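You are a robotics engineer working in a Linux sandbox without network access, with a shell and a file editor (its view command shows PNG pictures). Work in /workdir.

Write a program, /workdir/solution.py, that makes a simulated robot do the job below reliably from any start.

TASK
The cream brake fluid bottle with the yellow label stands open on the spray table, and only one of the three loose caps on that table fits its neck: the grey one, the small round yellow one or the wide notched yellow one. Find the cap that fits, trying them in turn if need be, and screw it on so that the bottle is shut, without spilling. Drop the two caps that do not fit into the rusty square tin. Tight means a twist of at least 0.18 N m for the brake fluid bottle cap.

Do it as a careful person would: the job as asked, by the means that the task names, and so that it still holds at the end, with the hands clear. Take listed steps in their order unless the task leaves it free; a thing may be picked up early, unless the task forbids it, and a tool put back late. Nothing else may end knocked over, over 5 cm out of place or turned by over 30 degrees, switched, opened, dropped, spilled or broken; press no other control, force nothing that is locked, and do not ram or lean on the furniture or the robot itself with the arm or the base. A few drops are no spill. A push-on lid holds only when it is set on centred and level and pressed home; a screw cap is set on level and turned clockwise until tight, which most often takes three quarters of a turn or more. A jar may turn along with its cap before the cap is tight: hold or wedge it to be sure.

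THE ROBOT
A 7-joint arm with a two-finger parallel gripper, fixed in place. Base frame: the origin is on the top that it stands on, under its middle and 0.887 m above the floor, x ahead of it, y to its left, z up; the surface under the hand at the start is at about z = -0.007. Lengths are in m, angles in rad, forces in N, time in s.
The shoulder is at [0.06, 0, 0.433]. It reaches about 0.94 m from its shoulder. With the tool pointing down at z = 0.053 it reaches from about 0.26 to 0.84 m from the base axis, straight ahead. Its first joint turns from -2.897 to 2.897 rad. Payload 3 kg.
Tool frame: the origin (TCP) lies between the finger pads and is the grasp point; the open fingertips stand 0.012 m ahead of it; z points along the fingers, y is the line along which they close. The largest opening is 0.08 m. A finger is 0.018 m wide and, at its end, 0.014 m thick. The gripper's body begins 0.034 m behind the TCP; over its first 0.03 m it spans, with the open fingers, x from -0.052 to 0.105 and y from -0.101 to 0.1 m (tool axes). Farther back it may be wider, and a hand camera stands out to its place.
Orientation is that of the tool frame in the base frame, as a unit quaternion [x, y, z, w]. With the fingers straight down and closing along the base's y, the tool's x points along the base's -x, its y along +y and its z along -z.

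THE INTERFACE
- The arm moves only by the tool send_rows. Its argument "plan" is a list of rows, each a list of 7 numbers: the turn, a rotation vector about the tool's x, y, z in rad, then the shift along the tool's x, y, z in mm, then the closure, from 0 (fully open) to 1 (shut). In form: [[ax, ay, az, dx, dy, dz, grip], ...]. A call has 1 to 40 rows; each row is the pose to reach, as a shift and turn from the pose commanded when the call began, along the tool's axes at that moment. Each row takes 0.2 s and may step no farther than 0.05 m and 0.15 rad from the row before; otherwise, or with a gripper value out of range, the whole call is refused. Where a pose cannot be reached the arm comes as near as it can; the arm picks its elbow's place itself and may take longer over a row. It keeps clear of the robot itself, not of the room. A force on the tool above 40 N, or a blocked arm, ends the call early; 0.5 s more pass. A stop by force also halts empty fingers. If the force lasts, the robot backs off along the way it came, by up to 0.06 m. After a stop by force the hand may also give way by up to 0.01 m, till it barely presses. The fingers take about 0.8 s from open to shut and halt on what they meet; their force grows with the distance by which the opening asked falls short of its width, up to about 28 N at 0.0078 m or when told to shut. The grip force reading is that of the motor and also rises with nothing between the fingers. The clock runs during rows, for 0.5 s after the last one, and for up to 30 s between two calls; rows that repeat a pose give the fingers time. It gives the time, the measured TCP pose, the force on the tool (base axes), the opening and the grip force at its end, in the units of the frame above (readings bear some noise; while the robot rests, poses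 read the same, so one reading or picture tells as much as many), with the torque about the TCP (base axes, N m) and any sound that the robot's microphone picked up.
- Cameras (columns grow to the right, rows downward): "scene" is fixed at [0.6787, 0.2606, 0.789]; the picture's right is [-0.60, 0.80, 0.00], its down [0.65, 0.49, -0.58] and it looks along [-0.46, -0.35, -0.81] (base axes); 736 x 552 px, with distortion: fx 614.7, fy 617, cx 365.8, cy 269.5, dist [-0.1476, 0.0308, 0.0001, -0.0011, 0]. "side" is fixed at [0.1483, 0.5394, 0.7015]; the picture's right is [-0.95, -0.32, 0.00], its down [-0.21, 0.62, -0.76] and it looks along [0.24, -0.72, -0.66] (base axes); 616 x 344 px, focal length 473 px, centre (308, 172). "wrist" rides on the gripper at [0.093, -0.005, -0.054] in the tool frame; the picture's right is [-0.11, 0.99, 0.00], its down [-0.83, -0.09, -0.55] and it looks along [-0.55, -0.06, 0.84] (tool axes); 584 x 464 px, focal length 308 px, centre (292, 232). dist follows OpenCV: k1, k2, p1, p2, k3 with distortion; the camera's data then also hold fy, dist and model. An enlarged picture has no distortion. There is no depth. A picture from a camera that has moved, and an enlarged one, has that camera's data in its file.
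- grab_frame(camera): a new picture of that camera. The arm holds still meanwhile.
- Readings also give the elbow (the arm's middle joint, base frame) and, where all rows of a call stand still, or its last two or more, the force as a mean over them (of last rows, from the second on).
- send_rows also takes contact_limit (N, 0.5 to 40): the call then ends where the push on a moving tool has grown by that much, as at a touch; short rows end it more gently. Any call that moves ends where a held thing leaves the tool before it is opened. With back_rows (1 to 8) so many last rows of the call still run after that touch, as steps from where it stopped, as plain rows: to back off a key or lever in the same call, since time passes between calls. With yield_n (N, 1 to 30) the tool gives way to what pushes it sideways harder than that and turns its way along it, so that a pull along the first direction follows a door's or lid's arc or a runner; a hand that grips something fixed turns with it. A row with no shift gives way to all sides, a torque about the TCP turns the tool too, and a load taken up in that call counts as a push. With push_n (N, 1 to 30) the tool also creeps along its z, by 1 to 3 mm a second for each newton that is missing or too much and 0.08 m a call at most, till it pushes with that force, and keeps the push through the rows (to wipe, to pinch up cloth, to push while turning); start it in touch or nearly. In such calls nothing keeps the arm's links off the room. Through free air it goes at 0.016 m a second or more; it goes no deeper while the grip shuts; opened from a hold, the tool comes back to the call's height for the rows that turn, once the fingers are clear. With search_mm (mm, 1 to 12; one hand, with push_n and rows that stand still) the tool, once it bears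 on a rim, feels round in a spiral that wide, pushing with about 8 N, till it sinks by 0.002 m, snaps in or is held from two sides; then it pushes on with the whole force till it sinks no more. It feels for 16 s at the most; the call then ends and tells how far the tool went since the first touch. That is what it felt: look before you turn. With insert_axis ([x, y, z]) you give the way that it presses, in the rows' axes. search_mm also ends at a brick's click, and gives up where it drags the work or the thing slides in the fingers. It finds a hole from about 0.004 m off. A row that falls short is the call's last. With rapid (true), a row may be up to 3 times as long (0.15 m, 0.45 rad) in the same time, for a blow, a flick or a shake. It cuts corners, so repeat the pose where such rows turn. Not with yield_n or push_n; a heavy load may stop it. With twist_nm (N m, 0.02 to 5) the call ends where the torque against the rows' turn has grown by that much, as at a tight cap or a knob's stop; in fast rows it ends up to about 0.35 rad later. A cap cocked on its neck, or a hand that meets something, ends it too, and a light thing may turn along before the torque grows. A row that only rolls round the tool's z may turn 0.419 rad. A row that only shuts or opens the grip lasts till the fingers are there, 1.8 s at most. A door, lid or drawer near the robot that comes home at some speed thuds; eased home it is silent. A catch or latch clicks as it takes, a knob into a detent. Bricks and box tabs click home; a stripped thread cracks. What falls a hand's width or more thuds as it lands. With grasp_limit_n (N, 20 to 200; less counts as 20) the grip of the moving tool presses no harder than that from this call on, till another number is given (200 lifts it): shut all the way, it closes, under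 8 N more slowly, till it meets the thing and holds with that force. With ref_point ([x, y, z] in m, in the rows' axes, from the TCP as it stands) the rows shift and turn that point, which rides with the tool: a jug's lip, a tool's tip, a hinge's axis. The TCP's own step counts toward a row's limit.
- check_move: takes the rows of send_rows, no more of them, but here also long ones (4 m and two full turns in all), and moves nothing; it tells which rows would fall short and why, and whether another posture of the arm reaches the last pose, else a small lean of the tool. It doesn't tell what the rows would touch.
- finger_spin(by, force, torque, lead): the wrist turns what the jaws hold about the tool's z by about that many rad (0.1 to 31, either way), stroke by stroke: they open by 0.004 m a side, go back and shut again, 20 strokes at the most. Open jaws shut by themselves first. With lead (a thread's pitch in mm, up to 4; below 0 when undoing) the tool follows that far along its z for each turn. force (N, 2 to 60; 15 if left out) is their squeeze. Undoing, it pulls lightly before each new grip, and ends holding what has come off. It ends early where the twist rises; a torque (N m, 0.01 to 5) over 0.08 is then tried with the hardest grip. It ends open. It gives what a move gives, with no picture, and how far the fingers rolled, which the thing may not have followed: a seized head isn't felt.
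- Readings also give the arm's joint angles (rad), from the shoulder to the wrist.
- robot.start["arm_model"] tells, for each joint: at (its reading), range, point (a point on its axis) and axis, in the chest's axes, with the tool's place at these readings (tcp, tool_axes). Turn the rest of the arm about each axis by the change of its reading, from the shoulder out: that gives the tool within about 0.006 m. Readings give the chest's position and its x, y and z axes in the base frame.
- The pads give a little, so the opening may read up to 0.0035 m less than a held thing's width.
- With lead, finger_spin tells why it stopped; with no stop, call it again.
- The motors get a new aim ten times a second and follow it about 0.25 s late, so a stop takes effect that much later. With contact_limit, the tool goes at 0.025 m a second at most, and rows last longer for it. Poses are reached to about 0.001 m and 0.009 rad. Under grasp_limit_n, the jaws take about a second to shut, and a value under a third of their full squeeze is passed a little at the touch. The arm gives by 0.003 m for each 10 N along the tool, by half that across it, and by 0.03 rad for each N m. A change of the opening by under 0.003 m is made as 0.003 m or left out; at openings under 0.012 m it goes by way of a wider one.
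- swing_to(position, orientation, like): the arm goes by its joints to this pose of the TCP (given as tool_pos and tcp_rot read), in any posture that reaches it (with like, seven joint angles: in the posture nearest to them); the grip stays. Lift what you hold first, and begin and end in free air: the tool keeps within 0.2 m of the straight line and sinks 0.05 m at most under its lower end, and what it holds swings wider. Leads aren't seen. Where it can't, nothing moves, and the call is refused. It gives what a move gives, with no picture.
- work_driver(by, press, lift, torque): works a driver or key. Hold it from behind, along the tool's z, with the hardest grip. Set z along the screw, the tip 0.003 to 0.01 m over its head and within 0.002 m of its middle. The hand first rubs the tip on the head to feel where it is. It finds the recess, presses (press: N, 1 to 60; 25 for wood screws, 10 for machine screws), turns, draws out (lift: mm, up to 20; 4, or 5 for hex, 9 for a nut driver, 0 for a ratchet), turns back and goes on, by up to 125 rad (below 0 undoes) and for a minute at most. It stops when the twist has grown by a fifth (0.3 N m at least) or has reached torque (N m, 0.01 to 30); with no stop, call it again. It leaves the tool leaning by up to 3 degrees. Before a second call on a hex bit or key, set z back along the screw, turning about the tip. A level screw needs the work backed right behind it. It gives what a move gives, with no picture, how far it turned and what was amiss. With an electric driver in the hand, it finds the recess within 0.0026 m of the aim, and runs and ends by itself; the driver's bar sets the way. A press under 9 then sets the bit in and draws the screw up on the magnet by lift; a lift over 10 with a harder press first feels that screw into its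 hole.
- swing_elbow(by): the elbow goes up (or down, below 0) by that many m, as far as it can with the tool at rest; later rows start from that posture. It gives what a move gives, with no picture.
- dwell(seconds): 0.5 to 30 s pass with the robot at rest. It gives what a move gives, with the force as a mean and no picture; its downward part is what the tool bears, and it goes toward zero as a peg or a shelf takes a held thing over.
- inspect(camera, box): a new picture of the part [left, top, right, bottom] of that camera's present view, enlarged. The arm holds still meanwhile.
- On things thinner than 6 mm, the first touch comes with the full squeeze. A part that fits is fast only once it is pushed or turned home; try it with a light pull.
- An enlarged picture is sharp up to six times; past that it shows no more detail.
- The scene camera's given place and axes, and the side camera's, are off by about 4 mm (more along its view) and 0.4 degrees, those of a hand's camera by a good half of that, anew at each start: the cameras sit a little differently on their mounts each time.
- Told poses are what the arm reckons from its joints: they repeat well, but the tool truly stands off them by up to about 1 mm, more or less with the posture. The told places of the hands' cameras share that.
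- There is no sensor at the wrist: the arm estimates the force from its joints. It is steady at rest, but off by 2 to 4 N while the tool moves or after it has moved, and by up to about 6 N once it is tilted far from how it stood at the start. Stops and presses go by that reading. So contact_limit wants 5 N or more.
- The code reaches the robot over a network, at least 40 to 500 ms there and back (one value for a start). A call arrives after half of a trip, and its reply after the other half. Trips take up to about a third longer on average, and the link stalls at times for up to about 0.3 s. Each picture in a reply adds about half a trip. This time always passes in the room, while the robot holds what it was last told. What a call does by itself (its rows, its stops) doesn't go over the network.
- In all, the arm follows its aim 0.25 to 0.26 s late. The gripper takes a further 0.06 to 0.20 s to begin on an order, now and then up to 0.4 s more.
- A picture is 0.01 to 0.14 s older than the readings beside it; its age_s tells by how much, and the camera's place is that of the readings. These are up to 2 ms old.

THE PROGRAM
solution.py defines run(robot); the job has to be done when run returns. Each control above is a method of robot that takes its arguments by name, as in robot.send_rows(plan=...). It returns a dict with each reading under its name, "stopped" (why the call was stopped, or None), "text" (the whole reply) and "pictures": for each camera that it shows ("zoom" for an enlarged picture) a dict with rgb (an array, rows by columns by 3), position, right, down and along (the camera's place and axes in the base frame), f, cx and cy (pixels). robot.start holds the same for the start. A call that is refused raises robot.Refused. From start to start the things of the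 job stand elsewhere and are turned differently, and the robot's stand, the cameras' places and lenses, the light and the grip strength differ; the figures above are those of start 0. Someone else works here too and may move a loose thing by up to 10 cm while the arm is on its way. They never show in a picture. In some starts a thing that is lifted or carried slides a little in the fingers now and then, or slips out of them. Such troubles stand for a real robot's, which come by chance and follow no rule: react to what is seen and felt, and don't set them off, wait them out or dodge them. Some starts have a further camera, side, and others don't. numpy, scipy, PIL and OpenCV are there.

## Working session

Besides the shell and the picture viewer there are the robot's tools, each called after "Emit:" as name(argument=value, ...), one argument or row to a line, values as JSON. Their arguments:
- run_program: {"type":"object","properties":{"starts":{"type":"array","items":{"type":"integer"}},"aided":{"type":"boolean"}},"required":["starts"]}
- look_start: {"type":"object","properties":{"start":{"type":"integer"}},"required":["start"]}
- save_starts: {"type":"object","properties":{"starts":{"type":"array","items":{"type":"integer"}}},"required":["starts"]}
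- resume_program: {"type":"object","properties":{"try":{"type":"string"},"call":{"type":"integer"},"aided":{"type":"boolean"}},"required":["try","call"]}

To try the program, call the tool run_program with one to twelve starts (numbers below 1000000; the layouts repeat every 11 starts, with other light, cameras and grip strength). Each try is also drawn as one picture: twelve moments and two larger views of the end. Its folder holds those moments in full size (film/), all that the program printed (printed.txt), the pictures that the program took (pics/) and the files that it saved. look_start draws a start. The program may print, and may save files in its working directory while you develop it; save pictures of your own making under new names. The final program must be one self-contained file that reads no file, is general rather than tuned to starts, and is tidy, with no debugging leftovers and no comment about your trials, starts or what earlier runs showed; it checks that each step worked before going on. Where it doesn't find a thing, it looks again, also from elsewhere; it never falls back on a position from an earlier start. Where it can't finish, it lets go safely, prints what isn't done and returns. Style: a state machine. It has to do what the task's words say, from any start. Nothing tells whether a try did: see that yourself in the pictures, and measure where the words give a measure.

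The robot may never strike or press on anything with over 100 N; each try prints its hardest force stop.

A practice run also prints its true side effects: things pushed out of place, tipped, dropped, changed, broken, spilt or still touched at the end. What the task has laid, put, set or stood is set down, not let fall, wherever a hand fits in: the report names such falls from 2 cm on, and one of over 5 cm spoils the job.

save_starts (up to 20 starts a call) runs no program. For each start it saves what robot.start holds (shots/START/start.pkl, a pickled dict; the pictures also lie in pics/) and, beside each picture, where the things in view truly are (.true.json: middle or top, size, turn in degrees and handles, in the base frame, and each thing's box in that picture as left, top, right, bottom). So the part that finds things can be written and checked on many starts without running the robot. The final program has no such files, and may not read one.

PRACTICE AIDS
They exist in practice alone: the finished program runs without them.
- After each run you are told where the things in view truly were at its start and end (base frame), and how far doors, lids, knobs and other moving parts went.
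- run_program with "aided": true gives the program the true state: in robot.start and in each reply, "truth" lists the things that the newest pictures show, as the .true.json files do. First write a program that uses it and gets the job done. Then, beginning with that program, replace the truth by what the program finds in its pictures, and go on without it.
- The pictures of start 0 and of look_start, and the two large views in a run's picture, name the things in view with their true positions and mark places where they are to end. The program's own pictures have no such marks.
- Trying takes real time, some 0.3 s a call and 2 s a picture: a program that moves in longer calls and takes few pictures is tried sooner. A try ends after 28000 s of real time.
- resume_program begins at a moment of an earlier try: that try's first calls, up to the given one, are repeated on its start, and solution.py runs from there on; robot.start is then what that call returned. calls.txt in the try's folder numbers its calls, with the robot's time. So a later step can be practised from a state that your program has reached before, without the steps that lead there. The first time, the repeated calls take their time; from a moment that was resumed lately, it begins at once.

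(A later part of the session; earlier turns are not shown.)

```bash
cd /workdir; cat src/60_job.py
```

```text
# ---------------------------------------------------------------- the job

TIGHT = 0.18                    # N m
RUN_PUSH, HOLD_PUSH = 16, 33    # N: pressed onto the table, the bottle does not turn along with its cap
STROKES = np.radians([180, 150, 120, 90, 60, 40])
GRIP_HEIGHT = 0.0145            # of the TCP over the foot of a cap in an upright grasp
SEATED = 0.0035                 # a cap that reaches this far down the neck is not resting on its rim
NUDGES = 0.0012 * np.array([(0, 0), (0, 0), (1, 0), (-1, 0), (0, 1), (0, -1), (2, 0), (-2, 0)])
TRIES = 8


class Job:
    """The state machine: each state is a method that returns the next one, or raises a Setback."""

    def __init__(self, robot):
        self.arm, self.world = Arm(robot), World()
        self.todo = list(CAPS)      # the first is the one being dealt with
        self.undone = {}            # cap: why it was given up
        self.setbacks = dict.fromkeys(CAPS, 0)
        self.known = {kind: Thing(kind, np.zeros(3), *size) for kind, size in ROUGH_SIZE.items()}
        self.room_views = []
        self.alarms = []            # places that a vessel seemed to have been moved to
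        self.fitting = None
        self.capped = False         # the fitting cap is on the bottle, tight or not
        self.hang = None            # the held cap's foot in the tool frame
        self.grasp = None
        self.way_out = []           # poses that lead back up to free air
        self.stroke = self.turned = 0.0

    def run(self):
        state = self.draw_in
        while state:
            try:
                state = state()
            except (Setback, self.arm.robot.Refused) as setback:
                state = self.note(setback)
        for kind, why in self.undone.items():
            goal = "screwed tight onto the bottle" if kind == self.fitting else "in the tin"
            print(f"Not done: the {kind} is not {goal} ({why}).")

    def note(self, setback):
        """Count a setback against the cap in hand or next in turn, and give that cap up after too many."""
        if not self.todo:
            return None
        kind = self.todo[0]
        self.setbacks[kind] += 1
        if self.setbacks[kind] >= TRIES:
            self.undone.setdefault(kind, str(setback))
        if self.setbacks[kind] < TRIES + 4:
            return self.recover
        self.undone = {**dict.fromkeys(self.todo, str(setback)), **self.undone}
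        self.todo = []
        return self.let_go

    # ------------------------------------------------------------ states

    def draw_in(self):
        """Bring the hand in without turning it, for it may start right by the wall."""
        arm = self.arm
        inside = AXIS + 0.32 * unit((arm.place - AXIS) * (1, 1, 0)) + LOOKOUT_HEIGHT * UP
        way = trace(arm.q, [(inside, arm.axes)])[:, 0]
        free = np.logical_and.accumulate(self.world.clearance(way[1:], OPEN) > 0)
        arm.go(link_frames(way[free.sum()])[0][0, 6])
        return self.survey

    def survey(self):
        """Overlook the table from one lookout after another, till all that should stand on it is plainly seen."""
        arm, world = self.arm, self.world
        before = world.things
        views = arm.look_from_afar() if self.room_views else list(arm.first_views.values())
        for count, q in enumerate(self.lookouts(views)):
            self.travel(q)
            views.append(arm.look())
            if count == 2:
                views += arm.look_from_afar()
            if count >= 2 and {BOTTLE, TIN, *self.todo} <= {*self.identify(views, 2.0), *self.off_table}:
                break
        self.room_views = self.room_views or views
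        world.things = self.identify(views, 1.0)
        for kind, thing in before.items():      # what has not moved was measured better from near by
            if kind in world.things and apart(world.things[kind].foot, thing.foot) < 0.006:
                world.things[kind] = thing
        if not self.fitting:
            world.level = np.median([thing.foot[2] for thing in world.things.values()] or [0.0])
        world.bare, world.clutter = map_table(views, world.level, world.things.values())
        self.todo += [kind for kind in CAPS if kind in world.things and kind not in [*self.todo, *self.undone]]
        return self.choose if self.todo else None

    def choose(self):
        """Take up the next thing to do; with nothing left, a last survey shows whether a cap still lies about."""
        if self.hang is None:
            self.todo = [kind for kind in self.todo if kind not in self.undone]
        if not self.todo:
            return self.survey
        kind = self.todo[0]
        if kind in self.undone:
            return self.put_down
        for needed in (BOTTLE, TIN, kind):
            if needed not in [*self.world.things, *self.off_table]:
                raise Setback(f"the {needed} is not to be seen")
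        if not self.fitting:
            return self.gauge
        if self.hang is None:
            return self.take_hold if kind in self.off_table else self.pick
        if kind != self.fitting:
            return self.drop
        return self.put_down if self.grasp.lean else self.seat

    def gauge(self):
        """Measure the bottle's mouth from all round. That tells the cap that fits, and how the hand's camera sits."""
        arm, things = self.arm, self.world.things
        axes = self.go_over(BOTTLE, 0.02, STROKES)
        bottle = self.confirm(things[BOTTLE])
        views = []
        for height, part in ((0.09, 0), (0.05, 0), (0.02, 0), (0.02, 0.5), (0.02, 1), (0.05, 1), (0.09, 1)):
            arm.reach(bottle.top + height * UP, turn(-UP * part * self.stroke) @ axes)
            views.append(arm.look_closer(bottle.top))
        sure, bottle, mount = measure(views, bottle, 0.008)
        log("gauge", "%.2f" % sure, bottle, 1000 * mount, measure.info)
        if sure < 0.55 * len(views):
            raise Setback("the bottle's mouth could not be measured")
        walls = {kind: things[kind].radius - bottle.radius for kind in self.todo if kind in things}
        fits = [kind for kind in sorted(walls, key=walls.get) if 0.002 < walls[kind] < 0.009]
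        if not fits:
            raise Setback("no cap in sight is as wide as the bottle's neck")
        self.fitting, arm.mount = fits[0], mount
        self.todo.sort(key=lambda kind: kind != self.fitting)
        things[BOTTLE] = replace(bottle, doubt_z=0.0001, doubt_size=0.0005)
        self.set_mouth(bottle.top[2])
        return self.choose

    def pick(self):
        """Take the next cap off the table; the fitting one with the hand upright, if there is room for that."""
        arm, world, kind = self.arm, self.world, self.todo[0]
        cap = world.things[kind]
        upright = grasps(world, arm.q, cap, upright=True) if kind == self.fitting else []
        grasp = self.grasp = next(itertools.chain(upright, grasps(world, arm.q, cap)), None)
        if grasp is None:
            raise Setback(f"the hand cannot get at the {kind}")
        log("grasp", grasp.lean, grasp.offset, grasp.entry)
        self.travel(grasp.entry)
        self.watch()
        arm.jaws(grasp.opening)
        high, hover, _ = grasp.poses(cap)
        self.way_out = [high]
        arm.reach(*hover)
        self.watch()
        cap = self.confirm(cap)
        _, hover, (low, axes) = grasp.poses(cap)
        if hand_room(world, cap, low, axes, grasp.opening)[0] < -0.001:
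            raise Setback(f"the {kind} lies in a tighter spot than it seemed")
        self.way_out = [hover, high]
        if kind == self.fitting:
            cap = self.feel_table(cap if grasp.lean else self.close_in(cap))
        arm.reach(cap.foot + grasp.offset, axes, pace=0.005, contact_limit=10)
        self.close_on(cap)
        self.back_out()
        self.check_hold()
        return self.choose

    def put_down(self):
        """Set the held cap down on a roomy part of the table."""
        arm, world = self.arm, self.world
        spots = world.bare[::3]
        room = np.minimum(world.gaps(spots + 0.085 * UP) - 0.06, world.clutter_gap(spots))
        cost = 0.1 * apart(spots, arm.place) + 8 * (apart(spots, AXIS) - 0.38) ** 2 - np.minimum(room, 0.06)
        low = spots[cost.argmin()] + self.grasp.offset[2] * UP
        high = low + TRAVEL_HEIGHT * UP
        entry, axes, _ = station(world, arm.q, high, low, self.grasp.opening, "table", axes=self.grasp.axes)
        self.travel(entry)
        self.watch()
        self.way_out = [(high, axes)]
        arm.reach(low + 0.02 * UP, axes)
        arm.go(low - 0.004 * UP, axes, pace=0.002, contact_limit=6)
        self.release(self.grasp.opening)
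        raise Setback("the cap had to be set down")

    def seat(self):
        """Set the fitting cap onto the neck, level and centred; where it lands on the rim, try just beside."""
        arm, things = self.arm, self.world.things
        axes = self.go_over(BOTTLE, 0.005, STROKES)
        bottle = self.confirm(things[BOTTLE])
        for nudge in NUDGES @ axes.T[:2]:
            arm.reach(bottle.top + 0.05 * UP, axes)
            sure, bottle, _ = measure([arm.look_closer(bottle.top)], bottle, 0.005)
            if sure < 0.1:
                raise Setback("the bottle's mouth is not where it was")
            things[BOTTLE] = bottle
            if not self.sits_well():
                break
            aim = bottle.top - axes @ self.hang + nudge
            arm.reach(aim + 0.011 * UP, axes, pace=0.005)
            arm.reach(aim + 0.006 * UP, axes, pace=0.002)
            arm.go(aim - 0.014 * UP, axes, pace=0.001, contact_limit=6)
            self.sits_well()
            log("peck", "%.2f" % sure, bottle, 1000 * nudge, "at", 1000 * (arm.place + axes @ self.hang - bottle.top) @ axes)
            if (arm.place + axes @ self.hang)[2] < bottle.top[2] - SEATED:
                self.capped, self.turned = True, 0.0
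                return self.screw
        self.back_out()
        return self.put_down

    def take_hold(self):
        """Grip the cap where it sits or lies on the bottle."""
        bottle = self.world.things[BOTTLE]
        axes = self.go_over(BOTTLE, 0.005, STROKES)
        cap = self.close_in(self.cap_on(bottle))
        self.world.things[BOTTLE] = bottle.moved(cap.foot)
        self.arm.reach(cap.foot + GRIP_HEIGHT * UP, axes, pace=0.005, contact_limit=6)
        self.close_on(cap)
        self.capped, self.turned = cap.foot[2] < bottle.top[2] - SEATED, 0.0
        if self.capped:
            return self.tighten
        self.back_out()
        return self.choose

    def screw(self):
        """Run the cap down its thread for as far as any cap runs free."""
        self.press(RUN_PUSH)
        for _ in range(16):
            self.twist_cap(RUN_PUSH, np.radians(15))
        return self.tighten

    def tighten(self):
        """Turn on in small steps, pinning the bottle, till the twist is well over the tight one.

        A single reading is noisy and offset, so means are compared with those of the same steps made with open jaws.
        """
        arm = self.arm
        idle = self.regrip(idle_steps=24)
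        self.press(HOLD_PUSH)
        twists = []
        for _ in range(200):
            self.twist_cap(HOLD_PUSH, 0.03)
            if arm.force[2] > 0.85 * HOLD_PUSH:
                twists.append(arm.twist - np.mean(idle))
            if any(len(twists) >= n and np.mean(twists[-n:]) > TIGHT + 0.6 / n for n in (20, 30, 40, 60)):
                break
        else:
            raise Setback("the cap does not get tight")
        log("twists", np.round([np.mean(twists[i:i + 5]) for i in range(0, len(twists), 5)], 2), "idle %.3f %.3f" % (np.mean(idle), np.std(idle)))
        self.press(0)
        self.release(OPEN)
        arm.go(arm.place + 0.04 * UP, arm.upright, pace=0.005)
        bottle = self.world.things[BOTTLE]
        sure, cap, _ = measure([arm.look()], self.cap_on(bottle), 0.012)
        log("shut", "%.2f" % sure, cap)
        if sure < 0.2:
            raise Setback("the cap is not on the bottle")
        self.world.things[BOTTLE] = bottle.moved(cap.foot)
        self.todo.pop(0)
        self.back_out()
        return self.choose

    def drop(self):
        """Let the held cap go inside the tin's mouth."""
        arm = self.arm
        axes = self.go_over(TIN, -0.012)
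        tin = self.confirm(self.world.things[TIN])
        self.way_out = [(tin.top + 0.09 * UP, axes)]
        arm.reach(tin.top + 0.05 * UP, axes)
        arm.reach(tin.top - 0.012 * UP, axes, contact_limit=8)
        self.check_hold()
        self.release(arm.opening + 0.012)
        self.todo.pop(0)
        self.back_out()
        return self.choose

    def recover(self):
        """After a setback: free the hand, keeping a cap that it still carries, and look at the table again.

        A cap that slipped out over the tin is struck off; the survey puts it back if it lies on the table after all.
        """
        arm, tin = self.arm, self.world.things.get(TIN)
        arm.stay(4)
        fitting = self.todo[0] == self.fitting
        if self.hang is not None and fitting and self.capped:
            self.press(0)
            self.release(OPEN)
        elif arm.grip == 1 and (self.hang is None or arm.opening < 0.015):
            if self.hang is not None and not fitting and tin and apart(arm.place, tin.foot) < 2 * tin.radius:
                self.todo.pop(0)
            self.release(self.grasp.opening)
        self.back_out()
        return self.survey

    def let_go(self):
        """As a last resort: lower what the hand holds till it bears on something, open, and rise."""
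        arm, place = self.arm, self.arm.place
        if self.hang is not None:
            arm.go(place * (1, 1, 0) + self.world.level * UP, contact_limit=6)
        self.release(arm.opening + 0.016)
        arm.go(np.maximum(place, (-1, -1, self.world.level + TRAVEL_HEIGHT)), contact_limit=10)
        return None

    # ------------------------------------------------------------ looking

    @property
    def off_table(self):
        """The caps in the hand and on the bottle."""
        return self.todo[:self.hang is not None] + [self.fitting] * bool(self.capped)

    def lookouts(self, views):
        """Postures ever farther to both sides, for as far as the views show the table; each setback shifts them."""
        world = self.world
        middle = np.arctan2(*(self.arm.place - AXIS)[1::-1]) + 0.25 * ((sum(self.setbacks.values()) + 1) % 3 - 1)
        bearings = middle + np.radians(36) * np.array(sorted(range(-6, 7), key=abs))
        for bearing in bearings[np.abs(bearings) < 1.95]:
            world.borders = find_borders(self.room_views + views, world.level)
            below = AXIS + 0.36 * heading(bearing) + world.level * UP
            if any(below @ normal > distance for normal, distance in world.borders):
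                continue
            tones = np.array([view.at(grid(below, 0.1, 0.02))[..., RED] for view in views])
            if np.sum(tones < 0.05) > 2 * np.sum(tones > 0.05) + 40:
                continue
            q = lookout(world, self.arm.q, bearing)
            log("lookout", np.degrees(bearing).round(), q, [(round(np.degrees(np.arctan2(n[1], n[0]))), round(float(d), 3)) for n, d in world.borders])
            if q is not None:
                yield q

    def identify(self, views, least):
        """The things of the job that the views show at least so surely."""
        things = {}
        for kind, like in self.known.items():
            if kind in self.off_table:
                continue
            like = replace(like, foot=AXIS + self.world.level * UP)
            sure, thing = find(views, like, 0.7)
            if kind == BOTTLE and self.fitting:
                sure_capped, capped = self.find_capped(views, like, 0.7)
                self.capped = sure_capped > sure if max(sure, sure_capped) > least else self.capped
                sure, thing = (sure_capped, capped) if self.capped else (sure, thing)
            log("found", least, len(views), kind, "%.2f" % sure, thing)
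            if sure > least:
                things[kind] = thing
                views = [view.without([thing]) for view in views]
        return things

    def cap_on(self, bottle):
        return replace(self.known[self.fitting], foot=bottle.top - 0.008 * UP, doubt_z=0.003)

    def find_capped(self, views, bottle, reach):
        """Find the bottle by the cap that covers its mouth."""
        sure, cap = find(views, self.cap_on(bottle), reach)
        return sure, bottle.moved(cap.foot)

    def watch(self):
        """Make sure that no camera shows the bottle or the tin somewhere new."""
        things = self.world.things
        views = [self.arm.look()] + self.arm.look_from_afar()
        for vessel, seek in ((things[TIN], find), (things[BOTTLE], self.find_capped if self.capped else find)):
            sure, seen = seek(views, vessel, 0.13)
            log("watch", vessel.kind, "%.2f" % sure, "%.1f" % (1000 * apart(seen.foot, vessel.foot)))
            if sure > 0.35 and apart(np.array([vessel.foot, *self.alarms]), seen.foot).min() > 0.025:
                self.alarms.append(seen.foot)
                raise Setback(f"the {vessel.kind} has been moved")

    def confirm(self, thing):
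        """Measure a thing anew from just above it."""
        sure, thing, _ = measure([self.arm.look()], thing, 0.012)
        log("confirm", "%.2f" % sure, thing)
        if sure < 0.2:
            raise Setback(f"the {thing.kind} is not where it was")
        self.world.things[thing.kind] = thing
        return thing

    def close_in(self, cap):
        """Come down over the fitting cap in stages; the pictures on the way place it to a fraction of a millimetre."""
        arm, views = self.arm, []
        cap = replace(cap, doubt_z=0.006)
        for height in (0.09, 0.055, 0.03):
            arm.reach(cap.foot + height * UP, arm.upright)
            views.append(arm.look_closer(cap.foot + cap.height / 2 * UP))
            sure, cap, _ = measure(views, cap, 0.006)
            log("close_in", "%.2f" % sure, cap, measure.info)
            if sure < 0.25 * len(views):
                raise Setback(f"the {cap.kind} is not where it was")
        return replace(cap, doubt_size=0.005)

    def sits_well(self):
        """Note how far the fitting cap has slid in the upright hand; False if it is no longer held well."""
        arm = self.arm
        cap = replace(self.known[self.fitting], foot=arm.place + arm.axes @ self.hang, doubt_z=0.006)
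        sure, cap, _ = measure([arm.look_closer(cap.foot + cap.height / 2 * UP)], cap, 0.008, doubt_xy=0.0001)
        self.check_hold()
        log("inhand", "%.2f" % sure, 1000 * self.hang, 1000 * (cap.foot - arm.place) @ arm.axes)
        self.hang[2] = (cap.foot - arm.place) @ arm.axes[:, 2]
        return sure > 0.04 and self.hang[2] < GRIP_HEIGHT + 0.0055

    def set_mouth(self, height):
        bottle, level = self.world.things[BOTTLE], self.world.level
        bottle = replace(bottle, foot=np.r_[bottle.foot[:2], level], height=height - level)
        self.world.things[BOTTLE] = self.known[BOTTLE] = bottle

    # ------------------------------------------------------------ moving

    def travel(self, goal):
        """Swing to a posture. Where something unseen stops the arm, note the place and go back."""
        arm, world = self.arm, self.world
        if self.hang is None and arm.grip:
            arm.jaws(OPEN)
        shun = world.things.get(TIN) if self.hang is not None and self.todo[0] == self.fitting else None
        route = joint_route(world, arm.q, goal, arm.opening, shun)
        if route is None:
            raise Setback("the arm has no free way")
        for q in route:
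            start = arm.q
            if not arm.swing(q):
                if self.hang is not None:
                    self.check_hold()
                onward = link_frames(np.linspace(arm.q, q, 20)[:2])[0][:, 6]
                world.bumps.append(arm.place + 0.08 * (unit(onward[1] - onward[0]) - arm.axes[:, 2]))
                arm.swing(start)
                raise Setback("the arm was stopped on its way")

    def go_over(self, kind, down_to, strokes=(0.0,)):
        """Bring the upright hand over a vessel, such that it can come down to this height over its top and turn."""
        top = self.world.things[kind].top
        entry, axes, self.stroke = station(self.world, self.arm.q, top + 0.09 * UP, top + down_to * UP, OPEN, kind, strokes)
        self.travel(entry)
        self.watch()
        self.way_out = [(top + 0.09 * UP, None)]
        return axes

    def back_out(self):
        while self.way_out:
            self.arm.reach(*self.way_out[0])
            self.way_out.pop(0)

    def feel_table(self, cap):
        """Touch the table with the fingers beside a cap, and set the heights that the camera gave right by that."""
        arm, world, grasp = self.arm, self.world, self.grasp
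        arm.reach(cap.foot + grasp.offset + 0.011 * UP, grasp.axes, pace=0.005, contact_limit=8)
        free = arm.go(cap.foot + grasp.offset - 0.018 * UP, grasp.axes, pace=0.001, contact_limit=6)
        error = arm.place[2] - fingertip_drop(grasp.lean) - cap.foot[2]
        log("touch", free, "error %.1f" % (1000 * error), "level %.1f" % (1000 * (cap.foot[2] + error)), arm.force)
        if free or error > 0.012:
            raise Setback("the table is not where it was seen")
        arm.go(arm.place + 0.005 * UP, pace=0.005)
        arm.mount[2] -= error
        world.level, world.things[cap.kind] = cap.foot[2] + error, cap
        self.set_mouth(world.things[BOTTLE].top[2] + error)
        for kind, thing in world.things.items():
            world.things[kind] = self.known[kind] = replace(thing, foot=np.r_[thing.foot[:2], world.level], doubt_z=0.0002)
        return world.things[cap.kind]

    def close_on(self, cap):
        arm = self.arm
        arm.jaws(0)
        hang = (cap.foot - arm.place) @ arm.axes
        log("closed", arm.opening, 1000 * hang)
        if not 1.3 * cap.radius < arm.opening < 2.6 * cap.radius:
            raise Setback(f"the fingers missed the {cap.kind}")
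        self.hang = hang * (1, 0, 1)
        self.world.things.pop(cap.kind, None)

    def check_hold(self):
        if not self.arm.stay() or self.arm.opening < 0.015:
            raise Setback("the cap slipped out of the fingers")

    def release(self, opening):
        self.hang = None
        self.arm.jaws(opening)
        self.arm.stay(2)

    def press(self, force):
        for _ in range(5):
            self.arm.bear(force, self.world.things[BOTTLE].foot)

    def twist_cap(self, push, angle):
        """One clockwise step under a downward push, with a new grip first where the hand's stroke is used up."""
        if self.turned + angle > self.stroke:
            self.regrip()
            self.press(push)
        self.arm.bear(push, self.world.things[BOTTLE].foot, angle)
        self.turned += angle
        if self.arm.opening < 0.015 or apart(self.arm.place, self.world.things[BOTTLE].foot) > 0.015:
            raise Setback("the hand lost its hold on the bottle's cap")

    def regrip(self, idle_steps=0):
        """Let go of the cap, turn the hand back and grip again. Gives the twists read in so many idle steps."""
        arm = self.arm
        self.press(0)
        place = np.r_[arm.place[:2], self.world.things[BOTTLE].top[2] + 0.006]
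        arm.jaws(arm.opening + 0.02)
        arm.roll(-self.turned)
        idle, self.turned = [], 0.0
        if idle_steps:
            for _ in range(idle_steps + 1):
                arm.roll(0.03)
                idle.append(arm.twist)
            arm.roll(-0.03 * len(idle))
        arm.reach(place, arm.upright, pace=0.002)
        arm.jaws(0)
        return idle[1:]


def run(robot):
    Job(robot).run()
```

```bash
cd /workdir; cat src/00_head.py src/10_kin.py src/11_shape.py src/15_things.py src/20_view.py src/21_room.py
```

```text
"""Cap the brake fluid bottle and drop the two other caps into the tin."""
import copy
import itertools
from dataclasses import dataclass, replace

import cv2
import numpy as np
from scipy import ndimage
from scipy.spatial import cKDTree
from scipy.spatial.transform import Rotation

UP = np.array([0.0, 0.0, 1.0])
CUBE = np.array(list(itertools.product((-1.0, 1.0), repeat=3)))


def unit(v):
    return v / np.maximum(np.linalg.norm(v, axis=-1, keepdims=True), 1e-12)


def dot(a, b):
    return np.sum(a * b, axis=-1)


def apart(a, b):
    """Level distance between places."""
    return np.linalg.norm((a - b)[..., :2], axis=-1)


def heading(angle):
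    """Level unit vector(s) at this angle from the base's x."""
    return np.stack([np.cos(angle), np.sin(angle), np.zeros_like(angle, float)], axis=-1)


def ring(count):
    return heading(np.arange(count) * 2 * np.pi / count)


def turn(rotvec):
    return Rotation.from_rotvec(rotvec).as_matrix()


def rotvec(matrix):
    return Rotation.from_matrix(matrix).as_rotvec()


def hand_down(camera_side, lean=0.0, lean_to=0.0):
    """Tool axes with the fingers down and the camera on the given side, then leant over."""
    upright = turn(UP * camera_side) @ np.diag([1.0, -1.0, -1.0])
    return turn(heading(lean_to + np.pi / 2) * lean) @ upright


# ---------------------------------------------------------------- the arm's kinematics and shape

AXIS = np.array([0.06, 0.0, 0.0])
SHOULDER = AXIS + 0.433 * UP
UPPER_ARM, ELBOW_OFFSET, FOREARM, WRIST_OFFSET, HAND_LENGTH = 0.316, 0.0825, 0.384, 0.088, 0.207
JOINT_LOW = np.array([-2.862, -1.728, -2.862, 0.105, -2.862, -0.576, -3.648])
JOINT_HIGH = np.array([2.862, 1.728, 2.862, 3.025, 2.862, 3.124, 2.077])
PLATE_CENTRE, PLATE_HALF = np.array([-0.021, 0.046, 0.085]), np.array([0.171, 0.174, 0.015])
POST = np.array([-0.163, 0.173, 0.1])


def link_frames(q):
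    """Origins (n, 7, 3) and axes (n, 7, 3, 3) of the links; z is the joint's axis, the last is the tool."""
    q = np.atleast_2d(q)
    steps = [  # from one link to the next: offset, axes at a joint angle of zero
        (SHOULDER, np.eye(3)),
        ((0, 0, 0), [[1, 0, 0], [0, 0, 1], [0, -1, 0]]),
        ((0, -UPPER_ARM, 0), [[1, 0, 0], [0, 0, -1], [0, 1, 0]]),
        ((ELBOW_OFFSET, 0, 0), [[1, 0, 0], [0, 0, 1], [0, -1, 0]]),
        ((-ELBOW_OFFSET, -FOREARM, 0), [[1, 0, 0], [0, 0, -1], [0, 1, 0]]),
        ((0, 0, 0), [[1, 0, 0], [0, 0, 1], [0, -1, 0]]),
        ((-WRIST_OFFSET, -HAND_LENGTH, 0), [[1, 0, 0], [0, 0, -1], [0, 1, 0]]),
    ]
    origin, axes = np.zeros((len(q), 3)), np.broadcast_to(np.eye(3), (len(q), 3, 3))
    origins, frames = [], []
    for (offset, zero), angle in zip(steps, q.T):
        origin = origin + axes @ np.asarray(offset, float)
        x, y, z = np.moveaxis(axes @ np.asarray(zero, float), -1, 0)
        cos, sin = np.cos(angle)[:, None], np.sin(angle)[:, None]
        axes = np.stack([x * cos + y * sin, y * cos - x * sin, z], axis=-1)
        origins.append(origin)
        frames.append(axes)
    return np.stack(origins, axis=1), np.stack(frames, axis=1)


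def postures(place, axes, count=120):
    """All joint vectors (n, 7), sampled along the last joint's range, that put the tool at this pose."""
    def angle(a, b, axis):
        return np.arctan2(dot(np.cross(a, b), axis), dot(a, b))

    q7 = np.tile(np.linspace(JOINT_LOW[6], JOINT_HIGH[6], count), 4)
    side = np.repeat([1.0, -1.0, 1.0, -1.0], count)
    flip = np.repeat([1.0, 1.0, -1.0, -1.0], count)
    x6 = np.outer(np.cos(q7), axes[:, 0]) - np.outer(np.sin(q7), axes[:, 1])
    z6 = np.cross(axes[:, 2], x6)
    reach = place - HAND_LENGTH * axes[:, 2] + WRIST_OFFSET * x6 - SHOULDER
    span = np.linalg.norm(reach, axis=1)
    upper, lower = np.hypot(UPPER_ARM, ELBOW_OFFSET), np.hypot(FOREARM, ELBOW_OFFSET)
    with np.errstate(invalid="ignore", divide="ignore"):
        bend = np.arccos((span ** 2 + lower ** 2 - upper ** 2) / (2 * span * lower))
        bend += np.arctan2(ELBOW_OFFSET, FOREARM)
        ahead, across = reach @ axes[:, 2], -dot(reach, x6)
        q6 = np.arctan2(across, ahead) + side * np.arccos(span * np.cos(bend) / np.hypot(ahead, across))
    z5 = np.outer(np.cos(q6), axes[:, 2]) - np.sin(q6)[:, None] * x6
    z4 = unit(np.cross(reach, z5))
    x4 = np.cross(z4, z5)
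    elbow = reach - FOREARM * z5 + ELBOW_OFFSET * x4
    z3 = (UPPER_ARM * elbow - ELBOW_OFFSET * np.cross(z4, elbow)) / upper ** 2
    q1 = np.arctan2(flip * z3[:, 1], flip * z3[:, 0])
    q2 = flip * np.arccos(np.clip(z3[:, 2], -1, 1))
    q = np.stack([q1, q2, angle(heading(q1 + np.pi / 2), z4, z3), angle(z3, z5, z4), angle(z4, z6, z5),
                  (q6 + np.pi) % (2 * np.pi) - np.pi, q7], axis=1)
    return q[np.all((q >= JOINT_LOW) & (q <= JOINT_HIGH), axis=1)]


def follow(q, place, axes, steps):
    """Postures (steps, n, 7) of least joint travel as the tool goes straight from postures q to a pose."""
    q = np.atleast_2d(q)
    path = []
    for left in range(steps, 0, -1):
        origins, frames = link_frames(q)
        aim = origins[:, 6] + (place - origins[:, 6]) / left
        aim_axes = turn(rotvec(axes @ frames[:, 6].swapaxes(1, 2)) / left) @ frames[:, 6]
        for _ in range(2):
            spin = frames[..., 2]
            jacobian = np.concatenate([np.cross(spin, origins[:, 6:] - origins), spin], axis=2)
            error = np.hstack([aim - origins[:, 6], rotvec(aim_axes @ frames[:, 6].swapaxes(1, 2))])
            gram = jacobian.swapaxes(1, 2) @ jacobian + 1e-5 * np.eye(6)
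            q = q + (jacobian @ np.linalg.solve(gram, error[..., None]))[..., 0]
            origins, frames = link_frames(q)
        path.append(q)


def balls(link, radius, xs, ys, zs):
    return [(link, x, y, z, radius) for x, y, z in itertools.product(xs, ys, zs)]


def rod(link, radius, start, end, count):
    return [(link, *centre, radius) for centre in np.linspace(start, end, count)]


def arm_shape(opening):
    """The arm and hand as balls (link, x, y, z, radius)."""
    camera = np.array([0.0925, 0.0, -0.065])
    housing = camera + 0.0075 * CUBE @ turn([0, 0.6, 0])
    pads = np.array([-1.0, 1.0]) * (opening / 2 + 0.007)
    knuckles = np.array([-1.0, 1.0]) * (opening / 2 + 0.018)
    return np.array(
        rod(0, 0.058, (0, 0, -0.19), (0, -0.02, -0.08), 4) + rod(0, 0.056, (0, -0.04, -0.04), (0, -0.075, 0), 3)
        + rod(1, 0.056, (0, 0, 0.075), (0, -0.04, 0.04), 3) + rod(1, 0.057, (0, -0.08, 0.02), (0, -0.19, 0), 4)
        + rod(2, 0.057, (0, 0, -0.1), (0.0825, 0.055, 0), 5)
        + rod(3, 0.057, (0, 0, -0.055), (-0.0825, -0.1, 0), 5)
        + rod(4, 0.055, (0, 0, -0.25), (0, 0.01, -0.21), 2) + rod(4, 0.04, (0, 0.05, -0.17), (0, 0.075, -0.13), 2)
        + balls(4, 0.026, (-0.014, 0.014), (0.09,), (-0.11, -0.08, -0.05)) + balls(4, 0.05, (0,), (0.04, 0.08), (0,))
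        + rod(5, 0.048, (0, 0, 0), (-0.088, 0.01, 0), 4) + balls(5, 0.047, (-0.088,), (-0.025, 0.04), (0,))
        + balls(6, 0.047, (0,), (0,), (-0.16, -0.135))
        + balls(6, 0.018, (-0.027, 0.027), (-0.015, 0.015), (-0.12,))
        + balls(6, 0.02, (-0.018, 0.018), (-0.05, -0.072), (-0.125,))
        + balls(6, 0.012, (0,), (0.06, 0.08, 0.095), (-0.108,))
        + balls(6, 0.025, (0,), np.linspace(-0.078, 0.078, 7), (-0.083,))
        + balls(6, 0.012, (-0.008, 0.008), np.linspace(-0.092, 0.092, 13), (-0.045,))
        + balls(6, 0.012, (-0.01, 0.01), (-0.092, 0.092), (-0.063,))
        + balls(6, 0.02, (-0.036,), (0,), (-0.063,))
        + balls(6, 0.002, (-0.051,), (-0.015, 0, 0.015), (-0.045, -0.079))
        + rod(6, 0.008, (0.035, 0, -0.09), camera, 6) + [(6, *corner, 0.006) for corner in housing]
        + balls(6, 0.011, (0,), knuckles, (-0.026,)) + balls(6, 0.01, (0,), (pads + knuckles) / 2, (-0.012,))
        + balls(6, 0.003, (-0.007, 0.007), np.r_[pads - 0.004, pads + 0.004], (-0.003, 0.009)))


def box_gap(points, centre, half, yaw=0.0):
    """Signed distance from points to an upright box."""
    over = np.abs((points - centre) @ turn(UP * yaw)) - half
    return np.linalg.norm(np.maximum(over, 0), axis=-1) + np.minimum(over.max(axis=-1), 0)


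def column_gap(points, centre, radius, top):
    """Signed distance from points to an upright cylinder that reaches up to top."""
    out = np.hypot(points[..., 0] - centre[0], points[..., 1] - centre[1]) - radius
    above = points[..., 2] - top
    return np.hypot(np.maximum(out, 0), np.maximum(above, 0)) + np.minimum(np.maximum(out, above), 0)


def stand_gap(points):
    """Distance to the robot's own plate, pedestal, base and camera post."""
    flare = np.interp(points[..., 2], (0.15, 0.25), (0.092, 0.075))
    return np.minimum.reduce([
        box_gap(points, PLATE_CENTRE, PLATE_HALF),
        column_gap(points, SHOULDER, flare, 0.25),
        box_gap(points, (0.0, 0.0, 0.12), (0.09, 0.09, 0.04)),
        column_gap(points, (0.0, 0.0), 0.11, 0.07),
        column_gap(points, POST, 0.03, 1.3)])


def ball_centres(q, shape):
    """Where the balls of a shape are (n, balls, 3) at postures q."""
    origins, frames = link_frames(q)
    link = shape[:, 0].astype(int)
    return origins[:, link] + np.einsum("nbij,bj->nbi", frames[:, link], shape[:, 1:4])



# ---------------------------------------------------------------- the things of the job

BOTTLE, TIN = "bottle", "tin"
SMALL, NOTCHED, GREY = CAPS = ("small yellow cap", "notched yellow cap", "grey cap")
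ROUGH_SIZE = {TIN: (0.060, 0.125), BOTTLE: (0.0113, 0.145),      # half width and height, a first guess for the fits
              SMALL: (0.017, 0.014), NOTCHED: (0.024, 0.020), GREY: (0.026, 0.014)}
BELLY, TIN_WALL = 2.85, 0.003                                    # a vessel's half width is that of its mouth


@dataclass
class Thing:
    kind: str
    foot: np.ndarray
    radius: float
    height: float
    yaw: float = 0.0
    doubt_z: float = 0.006          # how far a new measurement may move its foot up or down
    doubt_size: float = 0.05        # and by what share it may change its size

    @property
    def top(self):
        return self.foot + self.height * UP

    @property
    def measures(self):
        return np.r_[self.foot, self.radius, self.height, self.yaw]

    def moved(self, place):
        return replace(self, foot=np.r_[place[:2], self.foot[2]])

    def gap(self, points):
        if self.kind == TIN:
            return box_gap(points, self.foot, (self.radius + TIN_WALL, self.radius + TIN_WALL, self.height), self.yaw)
        if self.kind == BOTTLE:
            return np.minimum(column_gap(points, self.foot, BELLY * self.radius, self.foot[2] + 0.78 * self.height),
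                              column_gap(points, self.foot, 2 * self.radius, self.top[2] + 0.003))
        return column_gap(points, self.foot, self.radius, self.top[2])

    def hull(self, spare):
        rim = np.sqrt(2) * heading(self.yaw + np.pi * np.arange(0.25, 2, 0.5)) if self.kind == TIN else ring(16)
        tiers = ((0, BELLY), (0.68, BELLY), (1.02, 1.5)) if self.kind == BOTTLE else ((0, 1), (1, 1))
        return np.vstack([self.foot + up * self.height * UP + (wide * self.radius + spare) * rim for up, wide in tiers])

    def outline(self, eye, count):
        """Points on the thing's outline (a vessel's mouth) as seen from eye, and their level outward normals."""
        normals = spokes = ring(count)
        if self.kind == TIN:
            normals = heading(self.yaw + np.arange(count) * 4 // count * np.pi / 2)
            spokes = normals + np.tile(np.linspace(-0.75, 0.75, count // 4), 4)[:, None] * np.cross(UP, normals)
        far_side = ((eye - self.foot) @ normals.T < self.radius) | (self.kind not in CAPS)
        return self.foot[..., None, :] + self.radius * spokes + far_side[..., None] * self.height * UP, normals

# ---------------------------------------------------------------- pictures

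LIGHT, RED, YELLOW = 0, 1, 2


class View:
    """A picture as log brightness, redness and yellowness; the last two hardly change in shadow.

    The robot, which is white and grey, gives the colour balance and is then blanked out.
    """

    def __init__(self, camera, picture, q, opening, white=None, mount=None):
        """mount is the shift and turn, in the tool's axes, by which the hand's camera is known to sit off."""
        self.camera, self.on_hand = camera, camera == "wrist"
        self.holder = link_frames(q)[1][0, 6] if self.on_hand else np.eye(3)
        shift, spin = np.zeros((2, 3)) if mount is None else mount.reshape(2, 3) @ self.holder.T
        self.doubts = np.repeat((0.004, 0.007), 3) * (0.02 if mount is not None else 0.6 if self.on_hand else 1.0)
        self.place = np.array(picture["position"], float) + shift
        self.axes = np.array([picture["right"], picture["down"], picture["along"]], float) @ turn(spin).T
        self.focal = np.array([picture["f"], picture.get("fy") or picture["f"]], float)
        self.middle = np.array([picture["cx"], picture["cy"]], float) - 0.5
        self.lens = picture.get("dist")
        self.rgb = cv2.GaussianBlur(np.asarray(picture["rgb"], np.float32), (0, 0), 0.9)
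        haze = 0.65 * np.minimum(np.percentile(self.rgb[::3, ::3], 0.1, axis=(0, 1)), 60)
        red, green, blue = np.moveaxis(np.log(np.maximum(self.rgb - haze.astype(np.float32), 5)), -1, 0)
        self.tones = np.dstack([green, red - green, green - blue])
        robot = self.cover(robot_hulls(q, opening, self.on_hand, 0.003 if mount is None else 0.0))
        self.white = np.median(self.tones[robot], axis=0) * (0, 1, 1) if white is None else white
        self.tones -= self.white.astype(np.float32)
        self.tones[robot] = np.nan

    def project(self, points):
        """Pixels of points; those behind the camera or far out of its field land outside the picture."""
        x, y, depth = np.moveaxis((points - self.place) @ self.axes.T, -1, 0)
        x, y = x / np.maximum(depth, 1e-3), y / np.maximum(depth, 1e-3)
        if self.lens is not None:
            k1, k2, p1, p2, k3 = self.lens
            r2 = np.minimum(x * x + y * y, 1.2)
            gain, xy = 1 + r2 * (k1 + r2 * (k2 + r2 * k3)), np.clip(x * y, -1, 1)
            x, y = (x * gain + 2 * p1 * xy + p2 * (r2 + 2 * np.minimum(x * x, 1)),
                    y * gain + 2 * p2 * xy + p1 * (r2 + 2 * np.minimum(y * y, 1)))
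        return np.stack([x, y], axis=-1) * self.focal + self.middle

    def cover(self, hulls):
        """Mask of the pixels that these convex bodies cover."""
        mask = np.zeros(self.rgb.shape[:2], np.uint8)
        for hull in hulls:
            hull = hull[(hull - self.place) @ self.axes[2] > 0.01]
            if len(hull) > 2:
                cv2.fillConvexPoly(mask, cv2.convexHull(np.round(self.project(hull)).astype(np.int32)), 1)
        return mask > 0

    def read(self, pixels, image=None):
        """Values at these pixels; NaN where the picture ends or shows the robot."""
        image = self.tones if image is None else image
        flat = pixels.reshape(-1, 2).clip(-9, 9999).astype(np.float32)
        rows = np.resize(flat, (len(flat) // 256 + 1, 256, 2))
        values = cv2.remap(image, rows, None, cv2.INTER_LINEAR, borderValue=(np.nan,) * 3)
        return values.reshape(-1, 3)[:len(flat)].reshape(*pixels.shape[:-1], 3)

    def at(self, points):
        return self.read(self.project(points))

    def without(self, things):
        """A copy in which these things are blanked out."""
        other = copy.copy(self)
        hidden = self.cover([thing.hull(0.003 if thing.kind in CAPS else 0.007) for thing in things])
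        other.tones = np.where(hidden[..., None], np.float32("nan"), self.tones)
        return other


def robot_hulls(q, opening, from_hand, spare):
    """Point clouds whose convex hulls cover the robot in a picture."""
    shape = arm_shape(opening)
    if from_hand:
        shape = shape[shape[:, 0] < 6]
    globe = np.vstack([unit(CUBE), ring(8), np.roll(ring(8), 1, axis=1), np.roll(ring(8), 2, axis=1)])
    hulls = [centre + 1.1 * radius * globe for centre, radius in zip(ball_centres(q, shape)[0], shape[:, 4])]
    origins, frames = link_frames(q)
    for side in (-1, 1):
        pad = (0, side * (opening / 2 + 0.007), 0.003) + CUBE * np.add((0.0095, 0.007, 0.0105), spare)
        root = (0, side * (opening / 2 + 0.02), -0.03) + CUBE * np.add((0.012, 0.009, 0.006), spare)
        hulls.append(origins[0, 6] + np.vstack([pad, root]) @ frames[0, 6].T)
    foot = np.vstack([AXIS + 0.1 * UP + 0.08 * ring(12), (-0.01, 0, 0.13) + CUBE * (0.09, 0.09, 0.03),
                      SHOULDER - 0.18 * UP + 0.06 * ring(12)])
    post = [POST + height * UP + CUBE * (0.028, 0.028, 0.05) for height in np.arange(0.05, 1.1, 0.1)]
    return hulls + post + [foot, PLATE_CENTRE + CUBE * (PLATE_HALF + 0.003)]


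def grid(middle, reach, step):
    """Level square of points (rows along y, columns along x) about a middle."""
    ticks = np.arange(-round(reach / step), round(reach / step) + 1) * step
    x, y = np.meshgrid(ticks, ticks)
    return np.dstack([x, y, np.zeros_like(x)]) + middle


def seen_mean(values, axis, least=1e-9):
    """Mean of the values that are not NaN, as if there were at least so many of them."""
    seen = np.isfinite(values)
    return np.where(seen, values, 0).sum(axis) / np.maximum(seen.sum(axis), least)



def ramp(value, zero, one):
    return np.clip((value - zero) / (one - zero), 0, 1)


def table_share(views, points, least=1.0):
    """From 0 to 1: how far the pictures show the table's own warm tone at these points."""
    tones = np.array([view.at(points) for view in views])
    red, yellow = tones[..., RED], tones[..., YELLOW]
    return seen_mean(ramp(red, 0.03, 0.07) * ramp(red, 0.45, 0.35) * ramp(yellow, 0.36, 0.28), 0, least)


def find_borders(views, level):
    """Straight lines where the warm table tops give way to grey, as (outward normal, distance).

    The first is the foot of the wall, which is pale; the feet of furniture at the sides are sought square to it.
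    """
    step, near = 0.01, 0.2
    blurred = [cv2.blur(view.tones, (3, 3)) for view in views]
    out, along = np.meshgrid(np.arange(near, 1.0, step), np.arange(-1.0, 1.0, step), indexing="ij")

    def longest(angle, wall):
        points = out[..., None] * heading(angle) + along[..., None] * heading(angle + np.pi / 2) + level * UP
        tones = np.array([view.read(view.project(points), image) for view, image in zip(views, blurred)])
        inner, outer = tones[:, :-3], tones[:, 3:]
        beyond = np.roll(outer, -4, axis=1)
        edge = (ramp((inner - outer) @ contrast(GREY), 0.04, 0.12) * ramp(outer[..., RED], 0.11, 0.06)
                * ramp(inner[..., YELLOW], 0.45, 0.25) * ramp(outer[..., YELLOW], 0.22, 0.14))
        edge *= ramp((beyond - inner)[..., LIGHT], -0.45, -0.05) if wall else ramp(beyond[..., RED], 0.11, 0.06)
        distances = out[:-3, 0] + 1.5 * step
        lengths = ndimage.uniform_filter1d(seen_mean(edge, 0).sum(axis=1) * step, 3) * ramp(distances, 1.0, 0.6)
        best = np.argmax(lengths * (distances > (0.4 if wall else 0.24)))
        return lengths[best], angle, distances[best]

    _, angle, _ = max(longest(a, True) for a in np.radians(np.arange(0, 360, 2.0)))
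    length, angle, distance = max(longest(angle + a, True) for a in np.radians(np.arange(-1.5, 2, 0.5)))
    find_borders.info=length
    if length < 0.2:
        return []
    ends = [longest(angle + quarter, False) for quarter in (np.pi / 2, -np.pi / 2)]
    find_borders.info=length,ends
    return [(heading(angle), distance)] + [(heading(a), d) for length, a, d in ends if length > 0.17]


def map_table(views, level, things):
    """The points of the table that are bare, and those that bear something other than the things of the job."""
    points = grid(AXIS + level * UP, 0.7, 0.005)
    views = [view.without(things) for view in views if view.on_hand]
    seen = np.any([np.isfinite(view.at(points + 0.025 * UP)[..., LIGHT]) for view in views], axis=0)
    odd = ndimage.median_filter(seen & (table_share(views, points + 0.025 * UP) < 0.4), 3)
    odd = ndimage.binary_opening(odd, np.ones((4, 4)))
    return points[seen & ~odd], points[odd]
```

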